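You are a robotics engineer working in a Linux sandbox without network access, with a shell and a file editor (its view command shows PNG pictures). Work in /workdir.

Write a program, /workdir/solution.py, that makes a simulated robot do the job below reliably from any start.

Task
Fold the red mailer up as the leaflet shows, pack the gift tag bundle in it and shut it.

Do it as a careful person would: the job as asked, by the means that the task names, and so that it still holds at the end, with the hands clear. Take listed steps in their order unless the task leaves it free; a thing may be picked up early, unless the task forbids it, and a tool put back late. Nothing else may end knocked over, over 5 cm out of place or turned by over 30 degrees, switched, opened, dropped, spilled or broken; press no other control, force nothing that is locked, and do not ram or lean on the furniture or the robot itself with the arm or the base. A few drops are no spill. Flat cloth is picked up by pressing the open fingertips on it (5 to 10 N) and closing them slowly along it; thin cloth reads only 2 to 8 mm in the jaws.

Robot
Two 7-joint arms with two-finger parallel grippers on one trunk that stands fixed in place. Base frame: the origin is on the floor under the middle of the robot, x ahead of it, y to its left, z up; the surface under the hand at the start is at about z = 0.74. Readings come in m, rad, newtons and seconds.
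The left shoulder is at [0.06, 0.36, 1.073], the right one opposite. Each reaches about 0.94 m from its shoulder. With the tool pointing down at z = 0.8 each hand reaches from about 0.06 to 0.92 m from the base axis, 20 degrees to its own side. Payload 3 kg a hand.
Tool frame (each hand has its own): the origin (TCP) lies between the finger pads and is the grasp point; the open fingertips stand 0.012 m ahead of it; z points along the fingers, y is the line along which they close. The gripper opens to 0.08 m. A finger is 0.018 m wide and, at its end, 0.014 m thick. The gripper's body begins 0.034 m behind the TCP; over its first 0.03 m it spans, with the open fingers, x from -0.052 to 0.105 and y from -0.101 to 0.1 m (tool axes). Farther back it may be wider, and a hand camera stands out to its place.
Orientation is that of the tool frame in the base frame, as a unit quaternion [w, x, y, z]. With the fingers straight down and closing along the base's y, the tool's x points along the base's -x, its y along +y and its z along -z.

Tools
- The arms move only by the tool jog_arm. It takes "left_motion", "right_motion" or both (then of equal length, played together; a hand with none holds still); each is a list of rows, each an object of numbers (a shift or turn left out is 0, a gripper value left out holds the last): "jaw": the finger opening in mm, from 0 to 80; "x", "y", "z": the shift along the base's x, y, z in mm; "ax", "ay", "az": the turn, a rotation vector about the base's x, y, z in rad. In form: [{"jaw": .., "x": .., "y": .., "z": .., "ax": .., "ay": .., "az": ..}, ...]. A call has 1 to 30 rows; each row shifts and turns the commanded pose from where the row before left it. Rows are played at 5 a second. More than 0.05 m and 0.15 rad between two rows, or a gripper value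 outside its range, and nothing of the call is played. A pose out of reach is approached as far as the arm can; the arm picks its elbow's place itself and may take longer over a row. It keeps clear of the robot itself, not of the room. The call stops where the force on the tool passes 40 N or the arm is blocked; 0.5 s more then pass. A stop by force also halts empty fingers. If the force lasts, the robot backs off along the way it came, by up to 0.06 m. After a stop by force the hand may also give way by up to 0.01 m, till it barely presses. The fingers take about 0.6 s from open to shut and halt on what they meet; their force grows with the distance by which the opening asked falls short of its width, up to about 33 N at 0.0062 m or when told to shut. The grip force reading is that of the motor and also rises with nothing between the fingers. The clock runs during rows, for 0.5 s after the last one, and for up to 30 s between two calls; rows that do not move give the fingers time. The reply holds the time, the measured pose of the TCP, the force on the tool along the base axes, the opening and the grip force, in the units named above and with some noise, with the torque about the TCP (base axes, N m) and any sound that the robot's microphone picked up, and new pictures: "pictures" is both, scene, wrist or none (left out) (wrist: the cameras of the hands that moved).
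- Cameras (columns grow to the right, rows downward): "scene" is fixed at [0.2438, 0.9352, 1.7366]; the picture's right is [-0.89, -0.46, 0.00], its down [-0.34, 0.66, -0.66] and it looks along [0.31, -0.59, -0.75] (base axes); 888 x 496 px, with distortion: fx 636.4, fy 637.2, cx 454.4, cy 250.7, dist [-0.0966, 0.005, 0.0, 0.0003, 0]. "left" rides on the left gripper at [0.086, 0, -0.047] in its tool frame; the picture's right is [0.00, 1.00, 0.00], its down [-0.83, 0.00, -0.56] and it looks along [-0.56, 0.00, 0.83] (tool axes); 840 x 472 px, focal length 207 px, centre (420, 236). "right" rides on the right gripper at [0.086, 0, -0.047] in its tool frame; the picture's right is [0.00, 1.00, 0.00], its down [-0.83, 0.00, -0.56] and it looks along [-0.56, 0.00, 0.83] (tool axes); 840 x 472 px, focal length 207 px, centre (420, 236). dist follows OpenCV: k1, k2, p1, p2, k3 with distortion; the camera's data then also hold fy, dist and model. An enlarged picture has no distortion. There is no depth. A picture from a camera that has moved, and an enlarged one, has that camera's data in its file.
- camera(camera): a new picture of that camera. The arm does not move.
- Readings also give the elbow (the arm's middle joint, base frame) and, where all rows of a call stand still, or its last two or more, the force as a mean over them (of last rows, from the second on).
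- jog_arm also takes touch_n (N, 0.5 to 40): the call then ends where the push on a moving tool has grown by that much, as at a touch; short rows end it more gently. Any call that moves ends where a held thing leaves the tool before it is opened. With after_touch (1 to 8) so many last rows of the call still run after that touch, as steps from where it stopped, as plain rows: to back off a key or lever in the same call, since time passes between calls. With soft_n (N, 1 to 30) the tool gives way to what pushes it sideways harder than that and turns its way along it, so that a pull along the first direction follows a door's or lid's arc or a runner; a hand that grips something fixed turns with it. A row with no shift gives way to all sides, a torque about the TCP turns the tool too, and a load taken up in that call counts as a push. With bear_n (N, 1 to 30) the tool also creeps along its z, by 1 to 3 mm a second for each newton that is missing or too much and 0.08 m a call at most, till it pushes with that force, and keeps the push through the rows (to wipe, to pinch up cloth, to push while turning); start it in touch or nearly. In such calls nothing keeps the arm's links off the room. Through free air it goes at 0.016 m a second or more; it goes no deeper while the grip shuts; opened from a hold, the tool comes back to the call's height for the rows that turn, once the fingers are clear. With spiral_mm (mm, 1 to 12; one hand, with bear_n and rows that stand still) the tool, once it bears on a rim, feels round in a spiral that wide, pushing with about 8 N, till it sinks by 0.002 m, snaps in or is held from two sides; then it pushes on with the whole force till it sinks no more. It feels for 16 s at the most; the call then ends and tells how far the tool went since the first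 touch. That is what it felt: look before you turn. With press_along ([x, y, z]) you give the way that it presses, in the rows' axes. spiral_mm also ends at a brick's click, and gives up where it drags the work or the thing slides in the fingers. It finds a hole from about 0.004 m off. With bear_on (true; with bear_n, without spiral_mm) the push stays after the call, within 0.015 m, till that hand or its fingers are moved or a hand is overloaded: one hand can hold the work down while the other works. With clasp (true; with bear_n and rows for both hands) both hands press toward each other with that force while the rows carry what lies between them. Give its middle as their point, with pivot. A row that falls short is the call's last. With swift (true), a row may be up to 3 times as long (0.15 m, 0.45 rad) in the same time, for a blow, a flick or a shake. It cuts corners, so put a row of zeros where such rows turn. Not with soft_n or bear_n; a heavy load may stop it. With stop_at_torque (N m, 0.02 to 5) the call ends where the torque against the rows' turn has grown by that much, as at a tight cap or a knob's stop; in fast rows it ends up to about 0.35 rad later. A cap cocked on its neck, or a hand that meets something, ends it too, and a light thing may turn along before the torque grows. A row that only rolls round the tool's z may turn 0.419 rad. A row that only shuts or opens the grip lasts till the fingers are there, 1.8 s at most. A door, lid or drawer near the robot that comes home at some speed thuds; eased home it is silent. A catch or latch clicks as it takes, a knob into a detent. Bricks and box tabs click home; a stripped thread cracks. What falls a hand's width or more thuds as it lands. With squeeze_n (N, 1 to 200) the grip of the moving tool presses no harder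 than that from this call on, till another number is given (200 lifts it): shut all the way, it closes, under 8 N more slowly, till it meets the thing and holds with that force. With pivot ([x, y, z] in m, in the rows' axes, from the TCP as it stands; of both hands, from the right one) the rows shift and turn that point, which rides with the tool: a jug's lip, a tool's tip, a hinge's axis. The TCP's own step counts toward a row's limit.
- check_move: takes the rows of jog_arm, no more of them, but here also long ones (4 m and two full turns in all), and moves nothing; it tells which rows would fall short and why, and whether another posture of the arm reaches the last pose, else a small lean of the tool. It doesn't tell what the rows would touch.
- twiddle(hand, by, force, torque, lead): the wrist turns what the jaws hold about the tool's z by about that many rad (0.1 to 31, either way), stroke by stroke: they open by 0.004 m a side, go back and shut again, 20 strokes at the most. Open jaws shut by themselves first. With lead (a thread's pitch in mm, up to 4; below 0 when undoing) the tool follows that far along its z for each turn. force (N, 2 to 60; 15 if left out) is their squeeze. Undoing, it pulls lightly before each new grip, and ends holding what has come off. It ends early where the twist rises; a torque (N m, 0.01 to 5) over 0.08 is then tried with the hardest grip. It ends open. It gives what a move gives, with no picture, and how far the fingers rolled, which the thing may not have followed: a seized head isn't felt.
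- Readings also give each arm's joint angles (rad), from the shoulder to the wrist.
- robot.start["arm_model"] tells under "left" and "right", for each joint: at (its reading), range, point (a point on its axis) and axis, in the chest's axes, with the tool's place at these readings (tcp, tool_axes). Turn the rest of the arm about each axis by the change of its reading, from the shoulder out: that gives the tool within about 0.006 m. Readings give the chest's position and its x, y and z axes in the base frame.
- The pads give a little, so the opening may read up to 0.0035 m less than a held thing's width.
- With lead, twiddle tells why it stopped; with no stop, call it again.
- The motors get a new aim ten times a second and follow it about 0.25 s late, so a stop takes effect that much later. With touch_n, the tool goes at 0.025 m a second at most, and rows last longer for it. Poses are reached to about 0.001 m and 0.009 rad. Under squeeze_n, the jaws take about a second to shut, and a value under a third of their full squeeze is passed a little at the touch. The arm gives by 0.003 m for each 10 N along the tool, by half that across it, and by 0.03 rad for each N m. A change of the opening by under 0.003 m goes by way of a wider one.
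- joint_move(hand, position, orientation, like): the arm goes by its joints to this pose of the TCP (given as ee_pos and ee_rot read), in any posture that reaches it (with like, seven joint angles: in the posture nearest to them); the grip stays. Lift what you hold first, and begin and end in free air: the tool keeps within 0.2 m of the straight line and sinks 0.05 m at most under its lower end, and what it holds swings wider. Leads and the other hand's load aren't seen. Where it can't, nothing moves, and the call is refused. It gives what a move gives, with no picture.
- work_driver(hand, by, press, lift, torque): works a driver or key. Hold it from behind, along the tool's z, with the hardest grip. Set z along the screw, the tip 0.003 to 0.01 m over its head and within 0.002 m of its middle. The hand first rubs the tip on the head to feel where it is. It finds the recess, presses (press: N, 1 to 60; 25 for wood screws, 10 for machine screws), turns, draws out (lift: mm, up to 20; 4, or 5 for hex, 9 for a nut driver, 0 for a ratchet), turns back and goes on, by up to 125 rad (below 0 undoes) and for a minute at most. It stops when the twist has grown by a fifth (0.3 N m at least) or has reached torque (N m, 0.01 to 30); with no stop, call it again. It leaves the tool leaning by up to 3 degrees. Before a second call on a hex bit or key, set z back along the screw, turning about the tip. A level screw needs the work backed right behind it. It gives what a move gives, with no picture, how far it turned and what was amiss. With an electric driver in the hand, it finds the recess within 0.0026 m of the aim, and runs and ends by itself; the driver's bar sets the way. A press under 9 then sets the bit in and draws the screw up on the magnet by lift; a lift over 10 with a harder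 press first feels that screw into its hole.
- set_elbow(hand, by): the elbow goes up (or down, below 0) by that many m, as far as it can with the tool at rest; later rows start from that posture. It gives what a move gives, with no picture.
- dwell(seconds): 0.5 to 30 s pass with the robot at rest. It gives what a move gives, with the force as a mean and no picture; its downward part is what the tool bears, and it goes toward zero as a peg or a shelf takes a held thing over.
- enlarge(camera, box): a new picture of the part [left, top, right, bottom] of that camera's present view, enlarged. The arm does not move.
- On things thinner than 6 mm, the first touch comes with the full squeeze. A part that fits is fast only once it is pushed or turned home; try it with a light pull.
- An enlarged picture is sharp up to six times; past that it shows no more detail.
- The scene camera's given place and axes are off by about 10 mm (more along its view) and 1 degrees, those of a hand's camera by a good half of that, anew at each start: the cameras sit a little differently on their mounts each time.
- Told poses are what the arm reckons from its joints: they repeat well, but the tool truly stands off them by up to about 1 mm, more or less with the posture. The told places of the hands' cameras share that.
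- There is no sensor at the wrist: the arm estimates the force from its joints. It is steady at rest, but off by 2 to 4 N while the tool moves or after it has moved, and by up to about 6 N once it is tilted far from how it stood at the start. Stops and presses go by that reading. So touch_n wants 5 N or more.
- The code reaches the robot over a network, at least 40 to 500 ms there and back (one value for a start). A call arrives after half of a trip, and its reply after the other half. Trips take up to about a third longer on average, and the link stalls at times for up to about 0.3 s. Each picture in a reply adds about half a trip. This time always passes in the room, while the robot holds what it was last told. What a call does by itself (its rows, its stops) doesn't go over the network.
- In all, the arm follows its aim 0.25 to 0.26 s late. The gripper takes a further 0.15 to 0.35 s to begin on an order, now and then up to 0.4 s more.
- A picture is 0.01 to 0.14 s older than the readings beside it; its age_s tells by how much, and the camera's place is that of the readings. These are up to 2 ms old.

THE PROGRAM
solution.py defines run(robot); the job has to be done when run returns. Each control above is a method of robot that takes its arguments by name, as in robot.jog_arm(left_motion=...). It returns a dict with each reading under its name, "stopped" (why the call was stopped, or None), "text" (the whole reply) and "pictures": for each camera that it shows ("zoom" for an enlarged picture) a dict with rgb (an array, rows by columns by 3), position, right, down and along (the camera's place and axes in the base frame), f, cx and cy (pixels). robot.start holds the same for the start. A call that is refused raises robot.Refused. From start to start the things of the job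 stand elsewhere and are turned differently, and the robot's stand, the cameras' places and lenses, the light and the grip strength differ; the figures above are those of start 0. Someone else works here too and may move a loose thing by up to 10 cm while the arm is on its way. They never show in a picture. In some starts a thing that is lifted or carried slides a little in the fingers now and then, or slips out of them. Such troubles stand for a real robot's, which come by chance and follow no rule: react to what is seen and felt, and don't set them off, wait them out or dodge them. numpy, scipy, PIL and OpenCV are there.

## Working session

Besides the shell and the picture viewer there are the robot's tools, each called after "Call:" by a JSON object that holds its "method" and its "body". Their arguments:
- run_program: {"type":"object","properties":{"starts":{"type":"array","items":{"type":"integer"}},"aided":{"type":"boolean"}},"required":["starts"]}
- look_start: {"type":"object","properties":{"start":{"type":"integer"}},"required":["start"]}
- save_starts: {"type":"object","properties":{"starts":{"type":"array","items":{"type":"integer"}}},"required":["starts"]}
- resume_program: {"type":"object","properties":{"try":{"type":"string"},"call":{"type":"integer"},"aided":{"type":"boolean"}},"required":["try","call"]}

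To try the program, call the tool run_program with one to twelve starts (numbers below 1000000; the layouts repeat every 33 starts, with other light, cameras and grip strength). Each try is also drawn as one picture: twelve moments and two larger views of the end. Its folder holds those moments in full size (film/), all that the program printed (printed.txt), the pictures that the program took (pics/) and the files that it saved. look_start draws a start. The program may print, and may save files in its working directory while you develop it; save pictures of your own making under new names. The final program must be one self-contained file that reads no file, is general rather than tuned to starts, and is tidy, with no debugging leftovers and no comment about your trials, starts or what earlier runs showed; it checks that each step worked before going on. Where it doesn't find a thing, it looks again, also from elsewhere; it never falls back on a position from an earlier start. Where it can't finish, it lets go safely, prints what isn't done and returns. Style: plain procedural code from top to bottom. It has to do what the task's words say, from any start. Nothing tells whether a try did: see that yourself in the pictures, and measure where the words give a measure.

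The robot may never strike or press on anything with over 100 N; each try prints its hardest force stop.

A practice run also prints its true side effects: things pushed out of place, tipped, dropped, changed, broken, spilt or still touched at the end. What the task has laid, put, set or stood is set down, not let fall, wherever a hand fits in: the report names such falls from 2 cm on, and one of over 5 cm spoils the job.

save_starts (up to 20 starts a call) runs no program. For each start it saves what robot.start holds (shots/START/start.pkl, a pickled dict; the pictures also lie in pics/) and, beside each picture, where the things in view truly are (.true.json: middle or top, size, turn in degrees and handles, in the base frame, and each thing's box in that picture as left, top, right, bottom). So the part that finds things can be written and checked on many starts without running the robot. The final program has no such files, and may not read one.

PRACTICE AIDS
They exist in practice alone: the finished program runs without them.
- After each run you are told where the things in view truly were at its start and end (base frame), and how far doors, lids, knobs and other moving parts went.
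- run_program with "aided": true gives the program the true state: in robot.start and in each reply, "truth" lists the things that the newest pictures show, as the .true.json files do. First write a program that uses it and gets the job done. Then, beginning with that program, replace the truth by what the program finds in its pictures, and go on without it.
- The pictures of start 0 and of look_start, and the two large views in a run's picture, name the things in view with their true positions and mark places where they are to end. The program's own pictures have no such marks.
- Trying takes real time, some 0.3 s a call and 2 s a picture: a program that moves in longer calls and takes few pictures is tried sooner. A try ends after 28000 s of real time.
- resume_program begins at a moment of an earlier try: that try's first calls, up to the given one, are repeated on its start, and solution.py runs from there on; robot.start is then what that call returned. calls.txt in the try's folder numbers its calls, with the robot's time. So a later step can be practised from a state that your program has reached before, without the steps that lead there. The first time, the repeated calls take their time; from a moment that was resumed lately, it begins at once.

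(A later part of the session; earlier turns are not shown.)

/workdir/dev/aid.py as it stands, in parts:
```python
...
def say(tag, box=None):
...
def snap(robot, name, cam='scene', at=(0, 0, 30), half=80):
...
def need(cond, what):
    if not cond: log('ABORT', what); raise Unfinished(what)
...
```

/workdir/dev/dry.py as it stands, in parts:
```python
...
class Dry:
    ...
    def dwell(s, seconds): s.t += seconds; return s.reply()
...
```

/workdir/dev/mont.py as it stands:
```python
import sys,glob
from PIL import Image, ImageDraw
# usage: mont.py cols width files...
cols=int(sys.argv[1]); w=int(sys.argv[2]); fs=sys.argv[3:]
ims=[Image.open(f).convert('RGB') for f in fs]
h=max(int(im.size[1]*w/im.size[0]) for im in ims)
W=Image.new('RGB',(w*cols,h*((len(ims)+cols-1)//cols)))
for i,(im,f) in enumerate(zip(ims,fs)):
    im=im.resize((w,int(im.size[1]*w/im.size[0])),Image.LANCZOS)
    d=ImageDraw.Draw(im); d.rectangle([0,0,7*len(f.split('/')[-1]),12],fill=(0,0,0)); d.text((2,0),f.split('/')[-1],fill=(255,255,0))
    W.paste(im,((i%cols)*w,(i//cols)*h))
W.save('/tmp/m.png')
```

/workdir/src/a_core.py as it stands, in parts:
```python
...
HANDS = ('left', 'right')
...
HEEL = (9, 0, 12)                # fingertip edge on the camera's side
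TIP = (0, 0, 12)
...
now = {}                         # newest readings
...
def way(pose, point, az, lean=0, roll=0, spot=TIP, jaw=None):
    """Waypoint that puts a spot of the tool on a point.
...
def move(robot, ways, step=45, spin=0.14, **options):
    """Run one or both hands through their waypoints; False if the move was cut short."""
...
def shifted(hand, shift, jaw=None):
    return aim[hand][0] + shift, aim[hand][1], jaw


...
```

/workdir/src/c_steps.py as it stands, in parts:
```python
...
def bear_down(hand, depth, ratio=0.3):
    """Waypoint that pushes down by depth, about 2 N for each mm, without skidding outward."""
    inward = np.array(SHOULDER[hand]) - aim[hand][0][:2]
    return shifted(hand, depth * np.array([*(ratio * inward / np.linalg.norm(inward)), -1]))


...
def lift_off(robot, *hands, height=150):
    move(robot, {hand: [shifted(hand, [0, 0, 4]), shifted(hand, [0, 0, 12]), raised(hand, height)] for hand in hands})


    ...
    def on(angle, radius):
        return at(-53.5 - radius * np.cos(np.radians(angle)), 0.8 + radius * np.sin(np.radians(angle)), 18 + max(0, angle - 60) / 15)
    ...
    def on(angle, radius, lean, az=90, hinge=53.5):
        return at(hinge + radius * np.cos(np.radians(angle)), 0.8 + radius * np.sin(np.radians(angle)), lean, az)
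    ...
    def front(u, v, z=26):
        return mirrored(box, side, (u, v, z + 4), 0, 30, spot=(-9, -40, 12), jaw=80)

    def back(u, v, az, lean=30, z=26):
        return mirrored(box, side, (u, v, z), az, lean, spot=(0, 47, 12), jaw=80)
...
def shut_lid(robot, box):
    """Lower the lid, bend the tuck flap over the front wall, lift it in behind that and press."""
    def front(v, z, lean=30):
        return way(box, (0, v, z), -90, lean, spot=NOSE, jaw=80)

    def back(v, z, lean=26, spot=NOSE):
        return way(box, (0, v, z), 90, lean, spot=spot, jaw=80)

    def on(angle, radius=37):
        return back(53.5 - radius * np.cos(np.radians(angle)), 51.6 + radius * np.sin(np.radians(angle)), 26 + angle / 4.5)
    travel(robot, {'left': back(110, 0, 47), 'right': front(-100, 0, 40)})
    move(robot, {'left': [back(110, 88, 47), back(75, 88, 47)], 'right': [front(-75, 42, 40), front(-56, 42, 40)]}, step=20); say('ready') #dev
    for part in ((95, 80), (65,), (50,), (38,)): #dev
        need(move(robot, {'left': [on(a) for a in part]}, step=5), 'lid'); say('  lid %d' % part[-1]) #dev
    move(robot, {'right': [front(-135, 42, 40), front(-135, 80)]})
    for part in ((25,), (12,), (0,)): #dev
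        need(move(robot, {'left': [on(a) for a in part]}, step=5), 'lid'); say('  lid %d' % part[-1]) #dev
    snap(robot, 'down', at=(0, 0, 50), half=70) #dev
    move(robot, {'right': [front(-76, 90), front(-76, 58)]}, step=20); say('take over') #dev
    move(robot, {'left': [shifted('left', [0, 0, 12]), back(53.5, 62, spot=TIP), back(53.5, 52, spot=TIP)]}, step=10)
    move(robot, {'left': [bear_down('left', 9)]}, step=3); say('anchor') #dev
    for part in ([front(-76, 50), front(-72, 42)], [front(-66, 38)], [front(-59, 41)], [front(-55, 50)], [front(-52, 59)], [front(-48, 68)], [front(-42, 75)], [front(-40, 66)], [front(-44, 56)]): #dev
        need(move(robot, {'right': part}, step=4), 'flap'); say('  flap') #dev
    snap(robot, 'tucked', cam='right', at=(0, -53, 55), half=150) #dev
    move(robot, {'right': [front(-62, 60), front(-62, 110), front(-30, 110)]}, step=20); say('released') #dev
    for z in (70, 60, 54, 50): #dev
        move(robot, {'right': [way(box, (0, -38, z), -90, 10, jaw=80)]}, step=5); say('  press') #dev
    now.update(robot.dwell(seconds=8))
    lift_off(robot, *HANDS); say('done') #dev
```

```bash
cd /workdir; cat dev/aid.py; cat dev/x1.py; cat dev/build.sh; cat dev/lg.sh; ls dev src
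```

```text
# ---------------------------------------------------------------- development aids
import builtins
from PIL import Image
np.set_printoptions(precision=1, suppress=True, linewidth=200)
DEV = {'n': 0, 'box': (600, 0, -90), 'th': {}}
def log(*a):
    with open('log.txt', 'a') as f: builtins.print(*a, file=f)
def f1(v): return '[' + ' '.join('%.1f' % x for x in v) + ']'
def check_reply(ways):
    for t in now.get('truth') or []: DEV['th'][t['name']] = t
    if now['stopped']: log('STOPPED', now['stopped'][:60])
    for l in sorted(set(now['text'].split('\n'))):
        if any(k in l for k in ('sound', 'click', 'heard', 'short', 'slid', 'left the')): log('   >', l[:130])
def short(n): return ''.join(w[0] if w not in ('wing', 'wall') else w[:2] for w in n.split()[2:])
def ang(n): return DEV['th']['red mailer ' + n]['now']
def say(tag, box=None):
    if box is not None: DEV['box'] = box
    box = DEV['box']; B = turn('z', box[2]); c = place(box, (0, 0, 0))
    tr = now.get('truth') or []
    a = ' '.join(sorted('%s=%.0f' % (short(t['name']), t['now']) for t in tr if 'now' in t and abs(t['now']) > 0.9))
    m = [t for t in tr if t['name'] == 'red mailer']
    mm = (f1(B.T @ (np.array(m[0]['centre']) * 1000 - c)) + ' y%.0f t%.0f' % (wrap(m[0]['yaw'] - box[2]), m[0]['tilt'])) if m else ''
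    hs = ''
    for h in HANDS:
        p, R = measured(h); q = B.T @ (p + R @ np.array(TIP, float) - c)
        if q[2] < 230: hs += ' %s%s f%s' % (h[0].upper(), f1(q), '[' + ' '.join('%.0f' % x for x in B.T @ np.array(now[h + '_wrist_force'])) + ']') + (' w%.1f' % (1000 * now[h + '_width']) if now[h + '_grip_force'] > 4 else '')
    log('%s #%d t=%.0f%s | %s %s' % (tag, DEV.get('calls', 0), now['t'], hs, a, mm))
PIV = {'': (0, 0), 'back wall': (0, 53.5), 'front wall': (0, -53.5), 'left outer wall': (-85.85, 0), 'right outer wall': (85.85, 0)}
def true_box(robot, guess=None):
    if getattr(robot, 'dry', False) is True: return tuple(guess if guess is not None else robot.box)
    A, Bp = [], []; seen = {}
    for cam in ('scene', 'left', 'right'):
        now.update(robot.enlarge(camera=cam, box=[0, 0, 888, 496] if cam == 'scene' else [0, 0, 840, 472]) if cam != 'scene' else robot.camera(camera='scene'))
        for t in now.get('truth') or []: seen[t['name']] = t
        if sum(('red mailer ' + k).strip() in seen for k in PIV) >= 3 and 'red mailer' in seen: break
    DEV['th'].update(seen)
    for k, p in PIV.items():
        n = ('red mailer ' + k).strip()
        if n in seen: A.append(p); Bp.append(np.array(seen[n]['pivot' if k else 'centre'][:2]) * 1000)
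    if len(A) < 2: log('truth: too few'); return guess
    A = np.array(A, float); Bp = np.array(Bp); a0 = A - A.mean(0); b0 = Bp - Bp.mean(0)
    a = np.degrees(np.arctan2((a0[:, 0] * b0[:, 1] - a0[:, 1] * b0[:, 0]).sum(), (a0 * b0).sum()))
    c = Bp.mean(0) - turn('z', a)[:2, :2] @ A.mean(0)
    log('true box', f1([*c, a]), '' if guess is None else 'off ' + f1([c[0] - guess[0], c[1] - guess[1], wrap(a - guess[2])]))
    DEV['box'] = (c[0], c[1], a)
    return (c[0], c[1], a)
def pix(pic, P):
    d = np.atleast_2d(P) / 1000 - pic['position']
    x = d @ pic['right'] / (d @ pic['along']); y = d @ pic['down'] / (d @ pic['along'])
    if pic.get('dist') is not None:
        k1, k2 = pic['dist'][:2]; r2 = x * x + y * y; g = 1 + k1 * r2 + k2 * r2 * r2; x, y = x * g, y * g
    return np.column_stack([pic['cx'] + pic['f'] * x, pic['cy'] + pic.get('fy', pic['f']) * y])
def snap(robot, name, cam='scene', at=(0, 0, 30), half=80):
    if getattr(robot, 'dry', False) is True: return
    if cam == 'scene':
        if 'scenepic' not in DEV: DEV['scenepic'] = robot.camera(camera='scene')['pictures']['scene']
        pic = DEV['scenepic']
    else:
        p, R = measured(cam); pic = dict(position=(p + R @ np.array([86, 0, -47.])) / 1000, right=R[:, 1], down=R @ [-0.8275, 0, -0.5615], along=R @ [-0.5615, 0, 0.8275], f=206.8, cx=420, cy=236)
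    c = pix(pic, place(DEV['box'], at))[0]
    w, h = (888, 496) if cam == 'scene' else (840, 472)
    hw = min(half * 16 / 9, w / 2); cx = np.clip(c[0], hw, w - hw); cy = np.clip(c[1], half, h - half)
    r = robot.enlarge(camera=cam, box=[int(cx - hw), int(cy - half), int(cx + hw), int(cy + half)])
    now.update(r); DEV['n'] += 1
    Image.fromarray(r['pictures']['zoom']['rgb']).save('%02d_%s.png' % (DEV['n'], name))
class Counted:
    def __init__(s, robot): s._r = robot
    def __getattr__(s, n):
        f = getattr(s._r, n)
        if n in ('jog_arm', 'camera', 'enlarge', 'dwell', 'check_move', 'joint_move', 'set_elbow'):
            def g(**k):
                DEV['calls'] = DEV.get('calls', 0) + 1; return f(**k)
            return g
        return f
def begin(robot):
    now.update(robot.start); aim.update({h: measured(h) for h in HANDS})
    for t in now.get('truth') or []: DEV['th'][t['name']] = t
    return Counted(robot)
def need(cond, what):
    if not cond: log('ABORT', what); raise Unfinished(what)
def near(a, b, d=8, t=5): return np.hypot(a[0] - b[0], a[1] - b[1]) < d and abs(wrap(a[2] - b[2])) < t
def run(robot):
    try: job(robot)
    except Unfinished as e: print(e)
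def job(robot):
    robot = begin(robot); DEV['calls'] = FROM
    table = dict(edge=robot.edge if getattr(robot, 'dry', False) is True else 390)
    edge = table['edge']
    box = true_box(robot)
    if 'slide' in STAGES:
        goal = (edge + 64, 130, -90)
        for _ in range(3):
            box = true_box(robot, slide_blank(robot, box, goal, table))
            if near(box, goal): break
        need(near(box, goal), 'slide')
    if 'front' in STAGES:
        raise_front_wall(robot, box)
        park(robot, table, 'left')
        box = true_box(robot, box); snap(robot, 'front')
        goal = (edge + 105, 170, 25)
        carry(robot, box, [(edge + 140, 150, -80), (edge + 140, 170, 10), goal])
        box = true_box(robot, goal)
        need(near(box, goal), 'carry')
    if 'presstest' in STAGES:
        for ratio in (0, 0.15, 0.3, 0.45):
            press(robot, 'right', box, (0, -16), -90, 18, 0.01); say('touch')
            move(robot, {'right': [bear_down('right', 8, ratio)]}, step=3); now.update(robot.dwell(seconds=0.6)); say('ratio %.2f' % ratio)
            move(robot, {'right': [bear_down('right', -8, ratio), raised('right', 150)]})
        box = true_box(robot)
    if 'back' in STAGES:
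        raise_back_wall(robot, box)
        if 'watch' in STAGES:
            for _ in range(4):
                now.update(robot.dwell(seconds=4)); now.update(robot.camera(camera='scene')); say('watch')
            return
        park(robot, table, 'left')
        box = true_box(robot, box)
        goal = (max(edge + 160, 640), 70, -90)
        carry(robot, box, [(edge + 160, 140, 10), goal])
        park(robot, table, 'right')
        box = true_box(robot, goal); say('end')
    if 'ears' in STAGES:
        for side in (1, -1):
            need(hold_mailer(robot, box, side) or getattr(robot, 'dry', False) is True, 'hold')
            fold_ears(robot, box, side)
            if side > 0:
                let_go(robot, 'left'); park(robot, table, 'left', 'right')
                box = true_box(robot, box); say('end')
    if 'ears2' in STAGES: fold_ears(robot, box, -1)
    if 'side1' in STAGES:
        roll_side_wall(robot, box, -1)
        log('locked', lock_side_wall(robot, box, -1, True))
    if 'side2' in STAGES:
        park(robot, table, 'left', 'right')
        box = true_box(robot, box); say('end')
        need(hold_mailer(robot, box, 1) or getattr(robot, 'dry', False) is True, 'hold')
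        roll_side_wall(robot, box, 1)
        log('locked', lock_side_wall(robot, box, 1, False))
        park(robot, table, 'left', 'right')
        box = true_box(robot, box); snap(robot, 'sides'); say('end')
    if 'pack' in STAGES:
        now.update(robot.camera(camera='scene'))
        b = [t for t in now['truth'] if t['name'] == 'gift tag bundle'][0]; log(b)
        move_bundle(robot, (b['centre'][0] * 1000, b['centre'][1] * 1000, b['yaw']), [(*place(box, p)[:2], box[2] + 90) for p in ((260, -30, 0), (0, 0, 0))], 1.6)
        park(robot, table, 'right'); snap(robot, 'packed'); box = true_box(robot, box)
    if 'wings' in STAGES:
        for side in (1, -1):
            hand, holder = hands_for(side)
            need(pinch_front_wall(robot, holder, box, -22 * side, 90 + 90 * side, 0, 41), 'hold')
            fold_wing(robot, box, side)
            snap(robot, 'wing', at=(0, 30, 80), half=90)
            if side > 0:
                let_go(robot, holder); park(robot, table, 'left', 'right')
        park(robot, table, 'left')
        goal = (edge + 170, 40, 0)
        move(robot, {'right': [way(pose, (22, -54, 42), 0, spot=TCP) for pose in np.linspace(box, goal, 7)]}, step=20)
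        let_go(robot, 'right'); park(robot, table, 'right')
        box = true_box(robot, goal); say('end'); snap(robot, 'turned', at=(0, 30, 80), half=90)
    if 'lid' in STAGES:
        shut_lid(robot, box)
        park(robot, table, 'left', 'right'); now.update(robot.dwell(seconds=8))
        box = true_box(robot, box); say('end'); snap(robot, 'shut', at=(0, 0, 30), half=60)
#!/bin/bash
# development build: sources + aids + experiment;  build.sh x1.py FROM stage stage ...
cd /workdir; x=$1; from=$2; shift; shift
(cat src/*.py dev/aid.py; echo "FROM = $from"; echo "STAGES = '$*'.split()"; cat dev/$x) > solution.py
#!/bin/bash
d=$(ls -d /workdir/runs/*|tail -1); cat $d/log.txt|sed -E 's/ [lr](be|fe|iwa|owa|wat)=(8[789]|9[0123])//g'|cut -c1-${1:-200}; tail -3 $d/printed.txt | grep -v "^$" | cut -c1-200
dev:
aid.py
build.sh
dry.py
e1.py
e10.py
e11.py
e2.py
e3.py
e4.py
e5.py
e6.py
e7.py
e8.py
e9.py
geom_fit.py
kin.py
lg.sh
lib.py
mk.sh
mont.py
p1.py
poses.pkl
vis.py
x1.py
x2.py

src:
a_core.py
c_steps.py
```

```bash
cd /workdir; dev/lg.sh 260; ls runs/044_start15 runs/044_start15/film; d=runs/044_start15; python dev/mont.py 3 480 $d/0*.png
```

```text
true box [638.0 72.0 -90.0] 
pinched #235 t=400 L[-22.2 -53.7 28.7] f[-1 -1 1] w1.8 | bwa=86 fwa=90 l=-4 [0.0 0.0 1.0] y0 t0
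behind #237 t=406 L[-21.9 -53.9 28.6] f[-2 -0 1] w1.8 R[109.7 128.5 102.2] f[2 -1 -2] | bwa=86 fwa=90 [0.0 0.0 1.0] y0 t0
  wing 60 #238 t=409 L[-21.9 -54.0 28.6] f[-2 -1 1] w1.8 R[94.4 71.8 102.2] f[2 0 -2] | fwa=90 l=12 rlwi=68 [1.0 -0.0 2.0] y0 t1
  wing 100 #239 t=410 L[-22.2 -53.8 28.5] f[-3 -1 1] w1.8 R[75.0 68.5 102.2] f[5 -0 -3] | fwa=90 l=8 rlwi=109 [0.0 0.0 2.0] y0 t1
  wing 140 #240 t=412 L[-21.9 -53.9 28.5] f[-2 1 2] w1.8 R[57.5 78.0 102.7] f[3 -3 -3] | bwa=87 fwa=90 l=-4 rlwi=135 [0.0 0.0 1.0] y0 t0
  squeeze #241 t=413 L[-22.0 -53.9 28.4] f[-2 0 2] w1.8 R[55.1 65.6 102.7] f[3 -1 -2] | bwa=87 fwa=90 l=-6 rlwi=138 [0.0 0.0 1.0] y0 t0
  squeeze #242 t=414 L[-21.9 -53.9 28.4] f[-2 0 1] w1.8 R[55.1 59.4 102.6] f[2 -1 -1] | bwa=87 fwa=90 l=-8 rlwi=142 [0.0 0.0 1.0] y0 t0
  squeeze #243 t=415 L[-21.8 -54.0 28.4] f[-1 0 1] w1.8 R[54.8 57.9 102.9] f[2 -1 -2] | bwa=87 fwa=90 l=-3 rlwi=159 [-0.0 -1.0 1.0] y0 t0
  squeeze #244 t=417 L[-22.0 -53.8 28.5] f[-1 1 2] w1.8 R[55.2 55.1 102.4] f[3 -3 -2] w4.6 | bwa=87 fwa=90 l=2 rlwi=172 [1.0 -0.0 1.0] y0 t0
  open #246 t=420 L[-21.8 -54.0 28.4] f[-1 0 0] w1.8 R[59.5 54.9 102.3] f[1 -3 -1] | fwa=90 l=-1 rlwi=108 [0.0 0.0 1.0] y0 t0
  off #247 t=422 L[-21.9 -54.0 28.4] f[-3 -1 0] w1.8 R[164.8 39.6 102.6] f[2 -1 -2] | bwa=87 fwa=90 rlwi=96 [0.0 0.0 1.0] y0 t0
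pinched #256 t=437 L[-407.3 -137.7 229.9] f[-1 1 1] R[21.3 -54.9 29.3] f[1 2 -1] w1.8 | bwa=87 fwa=90 rlwi=96 [1.0 -2.0 1.0] y0 t0
behind #258 t=443 L[-109.3 128.4 101.5] f[-2 1 -1] R[21.6 -55.0 29.3] f[0 0 -2] w1.8 | bwa=87 fwa=90 rlwi=96 [1.0 -2.0 1.0] y0 t0
  wing 60 #259 t=446 L[-93.2 71.9 101.8] f[-5 2 -3] R[21.6 -55.1 29.4] f[2 -0 -1] w1.8 | bwa=87 fwa=91 l=11 llwi=67 rlwi=96 [1.0 -1.0 3.0] y0 t1
  wing 100 #260 t=447 L[-74.8 68.7 102.0] f[-4 -0 0] R[22.2 -55.2 29.5] f[3 1 -0] w1.8 | bwa=87 fwa=91 l=9 llwi=108 [2.0 -1.0 2.0] y0 t1
  wing 140 #261 t=449 L[-57.2 77.9 101.3] f[-3 -1 0] R[21.8 -55.4 29.4] f[3 1 0] w1.8 | bwa=87 fwa=91 l=-5 llwi=136 [1.0 -2.0 1.0] y0 t0
  squeeze #262 t=450 L[-54.0 65.9 102.0] f[-2 0 0] R[21.9 -55.3 29.4] f[0 1 -0] w1.8 | bwa=87 fwa=90 l=-8 llwi=138 [1.0 -2.0 1.0] y0 t0
  squeeze #263 t=451 L[-54.2 59.7 102.0] f[-2 -0 -1] R[21.9 -55.3 29.4] f[1 1 -1] w1.8 | bwa=87 fwa=90 l=-8 llwi=144 [1.0 -2.0 1.0] y0 t0
  squeeze #264 t=452 L[-54.4 56.8 102.1] f[-3 0 0] R[21.9 -55.5 29.4] f[1 1 -1] w1.8 | bwa=87 fwa=90 l=-3 llwi=159 [1.0 -2.0 1.0] y0 t0
  squeeze #265 t=454 L[-54.6 54.9 102.4] f[-3 -2 -1] w4.2 R[22.2 -54.8 29.4] f[2 3 -0] w1.8 | bwa=87 fwa=90 l=2 llwi=172 [1.0 -1.0 1.0] y0 t0
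  open #267 t=457 L[-59.2 54.5 102.0] f[0 -1 -1] R[21.9 -55.6 29.2] f[0 0 0] w1.8 | bwa=86 fwa=90 llwi=115 [1.0 -2.0 1.0] y0 t0
  off #268 t=460 L[-164.5 39.6 101.9] f[0 1 1] R[22.1 -55.5 29.2] f[1 1 -0] w1.8 | bwa=86 fwa=90 llwi=98 rlwi=96 [1.0 -2.0 1.0] y0 t0
true box [560.3 39.2 -0.0] off [0.3 -0.8 -0.0]
end #277 t=478 L[-61.6 440.3 229.7] f[-1 2 -0] R[-61.2 -361.0 229.8] f[1 -0 -2] | fwa=90 llwi=98 [-0.3 -0.2 1.0] y0 t0
ready #280 t=485 L[-1.2 79.9 81.4] f[-0 1 1] R[0.3 -62.0 36.9] f[-0 -2 -1] | bwa=86 fwa=90 llwi=98 rlwi=96 [-0.3 -0.2 1.0] y0 t0
  lid 80 #281 t=487 L[-1.4 52.9 82.0] f[1 5 2] R[0.6 -62.8 36.9] f[-1 -3 -3] | bwa=89 fwa=90 l=14 llwi=98 rlwi=96 [-0.3 -1.2 1.0] y0 t0
  lid 65 #282 t=488 L[-0.9 43.9 79.9] f[0 5 2] R[0.7 -62.8 37.0] f[-0 -3 -3] | bwa=92 fwa=90 l=22 llwi=98 rlwi=96 [-0.3 -1.2 1.0] y0 t0
  lid 50 #283 t=489 L[-1.0 36.0 75.6] f[2 3 4] R[0.7 -62.8 37.1] f[-1 -2 -2] | bwa=92 fwa=90 l=36 llwi=98 rlwi=96 [-0.3 -1.2 1.0] y0 t0
  lid 38 #284 t=490 L[-1.3 30.2 69.6] f[-1 4 3] R[0.5 -62.6 37.1] f[-1 -2 -3] | bwa=92 fwa=90 l=50 llwi=98 rlwi=96 [-0.3 -1.2 1.0] y0 t0
  lid 25 #286 t=493 L[-1.0 26.8 64.9] f[-3 4 7] R[0.6 -142.6 76.5] f[-1 -2 -3] | bwa=92 fwa=90 l=61 llwi=98 rlwi=96 [-0.3 -2.2 1.0] y0 t0
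  lid 12 #287 t=494 L[-0.7 24.1 57.1] f[-0 1 6] R[0.6 -142.3 76.6] f[1 -2 -1] | bwa=92 fwa=90 l=86 llwi=98 rlwi=96 [-0.3 -3.2 1.0] y0 t0
  lid 0 #288 t=495 L[-0.8 24.0 55.7] f[-4 4 19] R[0.3 -142.3 76.8] f[1 -2 -2] | bwa=92 fwa=90 l=88 llwi=98 rlwi=96 [-0.3 -3.2 1.0] y0 t0
take over #290 t=497 L[-0.7 24.0 55.7] f[-4 3 20] R[0.2 -82.7 55.3] f[1 -2 0] | bwa=92 fwa=90 l=88 llwi=98 rlwi=96 tf=5 [-0.3 -3.2 1.0] y0 t0
anchor #292 t=500 L[-1.9 52.4 50.3] f[0 -2 14] R[-0.1 -83.0 54.7] f[0 -1 -0] | bwa=92 fwa=90 l=88 llwi=98 rlwi=96 tf=6 [-0.3 -3.2 1.0] y0 t0
  flap #293 t=502 L[-1.9 52.4 50.3] f[-0 -2 14] R[0.5 -79.6 40.4] f[-0 -0 4] | bwa=92 fwa=91 l=88 llwi=98 rlwi=96 tf=31 [-0.3 -3.2 1.0] y0 t0
  flap #294 t=503 L[-1.9 52.5 50.3] f[-0 -1 14] R[0.6 -76.0 36.0] f[-2 -7 3] | bwa=92 fwa=92 l=87 llwi=98 rlwi=96 tf=49 [-0.3 -3.2 1.0] y0 t0
  flap #295 t=504 L[-1.7 54.1 50.4] f[-1 2 14] R[1.2 -72.0 36.6] f[-1 -11 0] | bwa=92 fwa=92 l=87 llwi=98 rlwi=96 tf=59 [0.7 -2.2 2.0] y0 t1
  flap #296 t=506 L[-1.7 54.4 50.3] f[-2 4 14] R[1.0 -64.4 46.0] f[-0 -5 -1] | bwa=92 fwa=92 l=80 llwi=98 rlwi=96 tf=86 [0.7 -2.2 2.0] y0 t1
  flap #297 t=507 L[-1.7 54.7 50.2] f[-1 6 14] R[0.9 -62.1 55.0] f[1 -6 -1] | bwa=92 fwa=92 l=76 llwi=98 rlwi=96 tf=92 [0.7 -1.2 2.0] y0 t2
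  flap #298 t=508 L[-1.6 55.7 50.0] f[-2 7 15] R[1.0 -59.4 63.9] f[-1 -8 -1] | bwa=92 fwa=92 l=71 llwi=98 rlwi=96 tf=95 [0.7 -1.2 3.0] y0 t2
  flap #299 t=509 L[-1.7 58.3 50.2] f[-3 12 15] R[1.2 -54.8 70.9] f[-1 -10 -1] | bwa=92 fwa=92 l=70 llwi=98 rlwi=96 tf=96 [0.7 -1.2 6.0] y0 t5
  flap #300 t=511 L[-0.8 57.2 50.0] f[1 10 14] R[2.3 -56.8 64.5] f[-3 -19 7] | bwa=92 fwa=92 l=70 llwi=98 rlwi=96 tf=96 [1.7 0.8 2.0] y1 t2
  flap #301 t=512 L[-0.6 57.6 50.0] f[0 10 17] R[2.5 -58.8 53.6] f[-1 -15 4] | bwa=92 fwa=92 l=74 llwi=98 rlwi=96 tf=93 [1.7 2.8 1.0] y1 t0
released #303 t=515 L[-1.0 56.2 50.4] f[2 7 17] R[-0.0 -37.0 105.6] f[-0 -2 0] | bwa=92 fwa=92 l=67 llwi=98 rlwi=96 tf=54 [1.7 0.8 1.0] y0 t0
  press #304 t=518 L[-1.0 55.7 50.1] f[2 5 16] R[0.2 -37.6 70.9] f[1 -1 -0] | bwa=92 fwa=92 l=79 llwi=98 rlwi=96 tf=54 [1.7 0.8 1.0] y0 t0
  press #305 t=519 L[-1.1 55.7 50.2] f[1 6 16] R[0.0 -37.4 60.5] f[1 -1 0] | bwa=92 fwa=92 l=85 llwi=98 rlwi=96 tf=54 [1.7 0.8 1.0] y0 t0
  press #306 t=520 L[-1.1 55.7 50.4] f[1 6 16] R[-0.1 -37.6 55.7] f[0 -1 2] | bwa=92 fwa=92 l=87 llwi=98 rlwi=96 tf=51 [1.7 0.8 1.0] y0 t0
  press #307 t=521 L[-1.1 55.7 50.4] f[2 6 16] R[0.0 -37.7 55.3] f[-2 -3 8] | bwa=92 fwa=92 l=88 llwi=98 rlwi=96 tf=44 [1.7 0.8 1.0] y0 t0
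done #309 t=532 L[-3.7 52.8 139.7] f[0 1 1] R[-0.4 -37.3 138.5] f[-1 -0 0] | bwa=92 fwa=92 l=54 llwi=97 rlwi=96 tf=43 [0.7 -0.2 1.0] y1 t0
true box [561.0 39.3 0.9] off [0.7 0.1 0.9]
end #313 t=544 L[-53.6 441.9 229.5] f[-0 0 -0] | fwa=92 l=54 llwi=97 tf=43 [0.0 -0.3 1.0] y0 t0
runs/044_start15:
01_wing.png
02_wing.png
03_turned.png
04_down.png
05_tucked.png
06_shut.png
calls.txt
film
film.png
log.txt
pics
printed.txt
solution.py

runs/044_start15/film:
00_368s.png
01_388s.png
02_394s.png
03_415s.png
04_422s.png
05_446s.png
06_470s.png
07_479s.png
08_504s.png
09_532s.png
10_545s.png
11_545s.png
```

View /tmp/m.png

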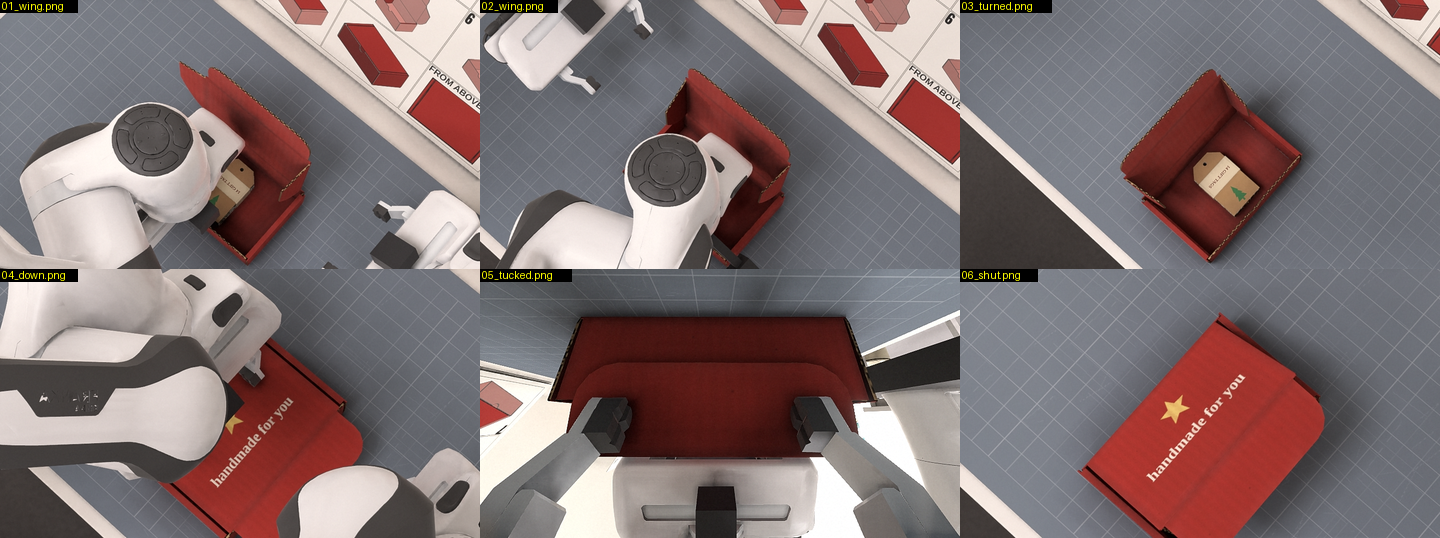

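```bash
cd /workdir; python - <<'E'
import re
s=open('src/c_steps.py').read()
a=s.index("    for part in ((25,), (12,), (0,)): #dev")
s=s[:a]+'''    for part in ((25,), (12,), (8,)): #dev
        need(move(robot, {'left': [on(a) for a in part]}, step=5), 'lid'); say('  lid %d' % part[-1]) #dev
    move(robot, {'right': [front(-78, 90), front(-78, 58)]}, step=20); say('take over') #dev
    move(robot, {'left': [shifted('left', [0, 0, 12]), back(51, 64, 38, TIP), back(51, 52, 38, TIP)]}, step=10)
    move(robot, {'left': [bear_down('left', 8)]}, step=3); say('anchor') #dev
    for part in ([front(-78, 48), front(-76, 38)], [front(-71, 31)], [front(-63, 30)], [front(-58, 40)], [front(-56, 51)], [front(-54, 62)], [front(-51, 72)], [front(-47, 81)], [front(-42, 81)], [front(-44, 70)], [front(-47, 60)]): #dev
        need(move(robot, {'right': part}, step=4), 'flap'); say('  flap') #dev
    snap(robot, 'tucked', cam='right', at=(0, -53, 55), half=150) #dev
    move(robot, {'right': [front(-54, 60), front(-64, 62), front(-64, 110), front(-40, 110)]}, step=20); say('released') #dev
    for z in (80, 70, 60, 54, 50, 47): #dev
        move(robot, {'right': [way(box, (0, -42, z), -90, 10, spot=HEEL, jaw=80)]}, step=5); say('  press') #dev
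    now.update(robot.dwell(seconds=3))
    lift_off(robot, *HANDS); say('done') #dev
'''
open('src/c_steps.py','w').write(s)
E
dev/build.sh x1.py 277 lid
```

```text
(no output)
```

Call:
{"method": "resume_program", "body": {"try": "044_start15", "call": 277, "aided": true}}

```text
start 15: the program ran to its end; ended at 501 s after 15 calls; force stops 1, the hardest at 40 N; side effects: tag mailer back is still touched; tag mailer flap is still touched; picture: runs/045_start15/film.png
truly, at the start (base frame, m): red mailer middle [0.595, 0.052, 0.741], turned -17.0 degrees; gift tag bundle middle [0.664, -0.204, 0.751], turned 82.0 degrees; red mailer inside top [0.596, 0.056, 0.742], turned -17.0 degrees; red mailer lid middle [0.64, 0.201, 0.741], turned to -0.0 degrees (shut 90.0, open 0.0); red mailer back wall middle [0.618, 0.127, 0.741], turned to -0.0 degrees (shut 90.0, open 0.0); red mailer left lid wing middle [0.549, 0.231, 0.741], turned to 0.0 degrees (shut 90.0, open 0.0); red mailer left back ear middle [0.515, 0.156, 0.741], turned to 0.0 degrees (shut 90.0, open 0.0); red mailer tuck flap middle [0.662, 0.272, 0.741], turned to -0.0 degrees (shut 90.0, open 0.0); red mailer right lid wing middle [0.733, 0.175, 0.741], turned to 0.0 degrees (shut 90.0, open 0.0); red mailer right back ear middle [0.719, 0.094, 0.741], turned to 0.0 degrees (shut 90.0, open 0.0); red mailer left outer wall middle [0.489, 0.084, 0.741], turned to -0.0 degrees (shut 90.0, open 0.0); red mailer left wall top middle [0.463, 0.092, 0.741], turned to 0.0 degrees (shut 90.0, open 0.0); red mailer left inner wall middle [0.437, 0.1, 0.741], turned to 0.0 degrees (shut 90.0, open 0.0); red mailer right outer wall middle [0.701, 0.02, 0.741], turned to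 -0.0 degrees (shut 90.0, open 0.0); red mailer front wall middle [0.572, -0.023, 0.741], turned to 0.0 degrees (shut 90.0, open 0.0); red mailer right wall top middle [0.727, 0.012, 0.741], turned to 0.0 degrees (shut 90.0, open 0.0)
truly, at the end (base frame, m): red mailer middle [0.562, 0.037, 0.741], turned 0.0 degrees; gift tag bundle middle [0.562, 0.038, 0.753], turned 89.0 degrees; red mailer inside top [0.562, 0.041, 0.742], turned 0.0 degrees; red mailer tuck flap middle [0.561, -0.037, 0.786], turned to 18.0 degrees (shut 90.0, open 0.0); red mailer back wall middle [0.562, 0.089, 0.766], turned to 91.5 degrees (shut 90.0, open 0.0); red mailer front wall middle [0.561, -0.017, 0.766], turned to 90.8 degrees (shut 90.0, open 0.0); red mailer lid middle [0.562, 0.036, 0.792], turned to 87.7 degrees (shut 90.0, open 0.0); red mailer right back ear middle [0.645, 0.066, 0.764], turned to 89.5 degrees (shut 90.0, open 0.0); red mailer left lid wing middle [0.487, 0.034, 0.774], turned to 97.5 degrees (shut 90.0, open 0.0); red mailer left wall top middle [0.478, 0.037, 0.791], turned to 87.6 degrees (shut 90.0, open 0.0); red mailer right lid wing middle [0.637, 0.033, 0.774], turned to 96.1 degrees (shut 90.0, open 0.0); red mailer left inner wall middle [0.481, 0.037, 0.767], turned to 91.5 degrees (shut 90.0, open 0.0); red mailer right wall top middle [0.645, 0.036, 0.791], turned to 89.1 degrees (shut 90.0, open 0.0); red mailer right inner wall middle [0.643, 0.036, 0.767], turned to 90.5 degrees (shut 90.0, open 0.0); red mailer left outer wall middle [0.476, 0.037, 0.766], turned to 89.5 degrees (shut 90.0, open 0.0); red mailer right outer wall middle [0.648, 0.036, 0.766], turned to 89.5 degrees (shut 90.0, open 0.0)
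truly, parts that move: red mailer lid turns from 90 (shut) to 0 (open) degrees: -0 at the start, -8.1 to 88 on the way, 87.7 at the end; red mailer back wall turns from 90 (shut) to 0 (open) degrees: -0 at the start, -0 to 91.6 on the way, 91.5 at the end; red mailer left lid wing turns from 90 (shut) to 0 (open) degrees: 0 at the start, 0 to 172 on the way, 97.5 at the end; red mailer left back ear turns from 90 (shut) to 0 (open) degrees: 0 at the start, 0 to 89.5 on the way, 89.5 at the end; red mailer tuck flap turns from 90 (shut) to 0 (open) degrees: -0 at the start, -0 to 18 on the way, 18 at the end; red mailer right lid wing turns from 90 (shut) to 0 (open) degrees: 0 at the start, -0.1 to 172 on the way, 96.1 at the end; red mailer right back ear turns from 90 (shut) to 0 (open) degrees: 0 at the start, 0 to 89.5 on the way, 89.5 at the end; red mailer left outer wall turns from 90 (shut) to 0 (open) degrees: -0 at the start, -0 to 89.5 on the way, 89.5 at the end
flap
```

```bash
cd /workdir; dev/lg.sh 260
```

```text
true box [560.3 39.2 -0.0] 
ready #280 t=485 L[0.1 81.6 82.2] f[-1 0 2] R[0.0 -61.8 37.3] f[0 -1 -2] | bwa=86 fwa=90 llwi=98 rlwi=96 [-0.3 -0.2 1.0] y0 t0
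  lid 80 #281 t=487 L[0.0 54.1 82.5] f[1 6 0] R[0.2 -62.9 37.0] f[0 -3 -3] | bwa=88 fwa=90 l=13 llwi=98 rlwi=96 [-0.3 -1.2 1.0] y0 t0
  lid 65 #282 t=488 L[0.6 45.9 80.4] f[1 6 1] R[0.2 -62.7 37.1] f[-0 -3 -2] | bwa=92 fwa=90 l=19 llwi=98 rlwi=96 [-0.3 -1.2 1.0] y0 t0
  lid 50 #283 t=489 L[0.5 37.0 75.9] f[1 5 4] R[0.0 -62.6 37.1] f[-1 -3 -3] | bwa=92 fwa=90 l=35 llwi=98 rlwi=96 [-0.3 -1.2 1.0] y0 t0
  lid 38 #284 t=490 L[0.3 31.7 70.4] f[1 4 5] R[-0.1 -62.5 37.1] f[-0 -2 -3] | bwa=92 fwa=90 l=48 llwi=98 rlwi=96 [-0.3 -1.2 1.0] y0 t0
  lid 25 #286 t=492 L[0.8 28.2 65.5] f[-1 4 7] R[0.4 -142.2 76.4] f[-0 -2 -2] | bwa=92 fwa=90 l=58 llwi=98 rlwi=96 [-0.3 -2.2 1.0] y0 t0
  lid 12 #287 t=494 L[0.9 25.0 57.3] f[1 2 6] R[0.4 -142.3 76.4] f[-0 -3 -2] | bwa=92 fwa=90 l=85 llwi=98 rlwi=96 [-0.3 -2.2 1.0] y0 t0
  lid 8 #288 t=494 L[0.9 24.7 56.3] f[0 3 9] R[0.6 -142.0 76.3] f[0 -1 -2] | bwa=92 fwa=90 l=88 llwi=98 rlwi=96 [-0.3 -2.2 1.0] y0 t0
take over #289 t=496 L[0.9 24.6 56.4] f[-1 2 10] R[0.4 -84.7 54.3] f[1 -1 1] | bwa=92 fwa=90 l=88 llwi=98 rlwi=96 tf=6 [-0.3 -2.2 1.0] y0 t0
anchor #291 t=499 L[-0.2 52.3 50.1] f[-1 0 12] R[-0.0 -85.2 54.3] f[1 -1 -0] | bwa=92 fwa=90 l=88 llwi=98 rlwi=96 tf=6 [-0.3 -2.2 1.0] y0 t0
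STOPPED stopped in row 5 (left hand): the force on the tool passed i
ABORT flap
flap
```

```bash
cd /workdir; tail -4 runs/045_start15/calls.txt | cut -c1-400; ls runs/045_start15/film; python dev/mont.py 2 800 runs/045_start15/film/1[01]*.png
```

```text
289 496.1 s jog_arm
290 498.1 s jog_arm
291 499.4 s jog_arm
292 500.9 s jog_arm
00_393s.png
01_414s.png
02_414s.png
03_437s.png
04_437s.png
05_461s.png
06_461s.png
07_479s.png
08_479s.png
09_479s.png
10_479s.png
11_501s.png
```

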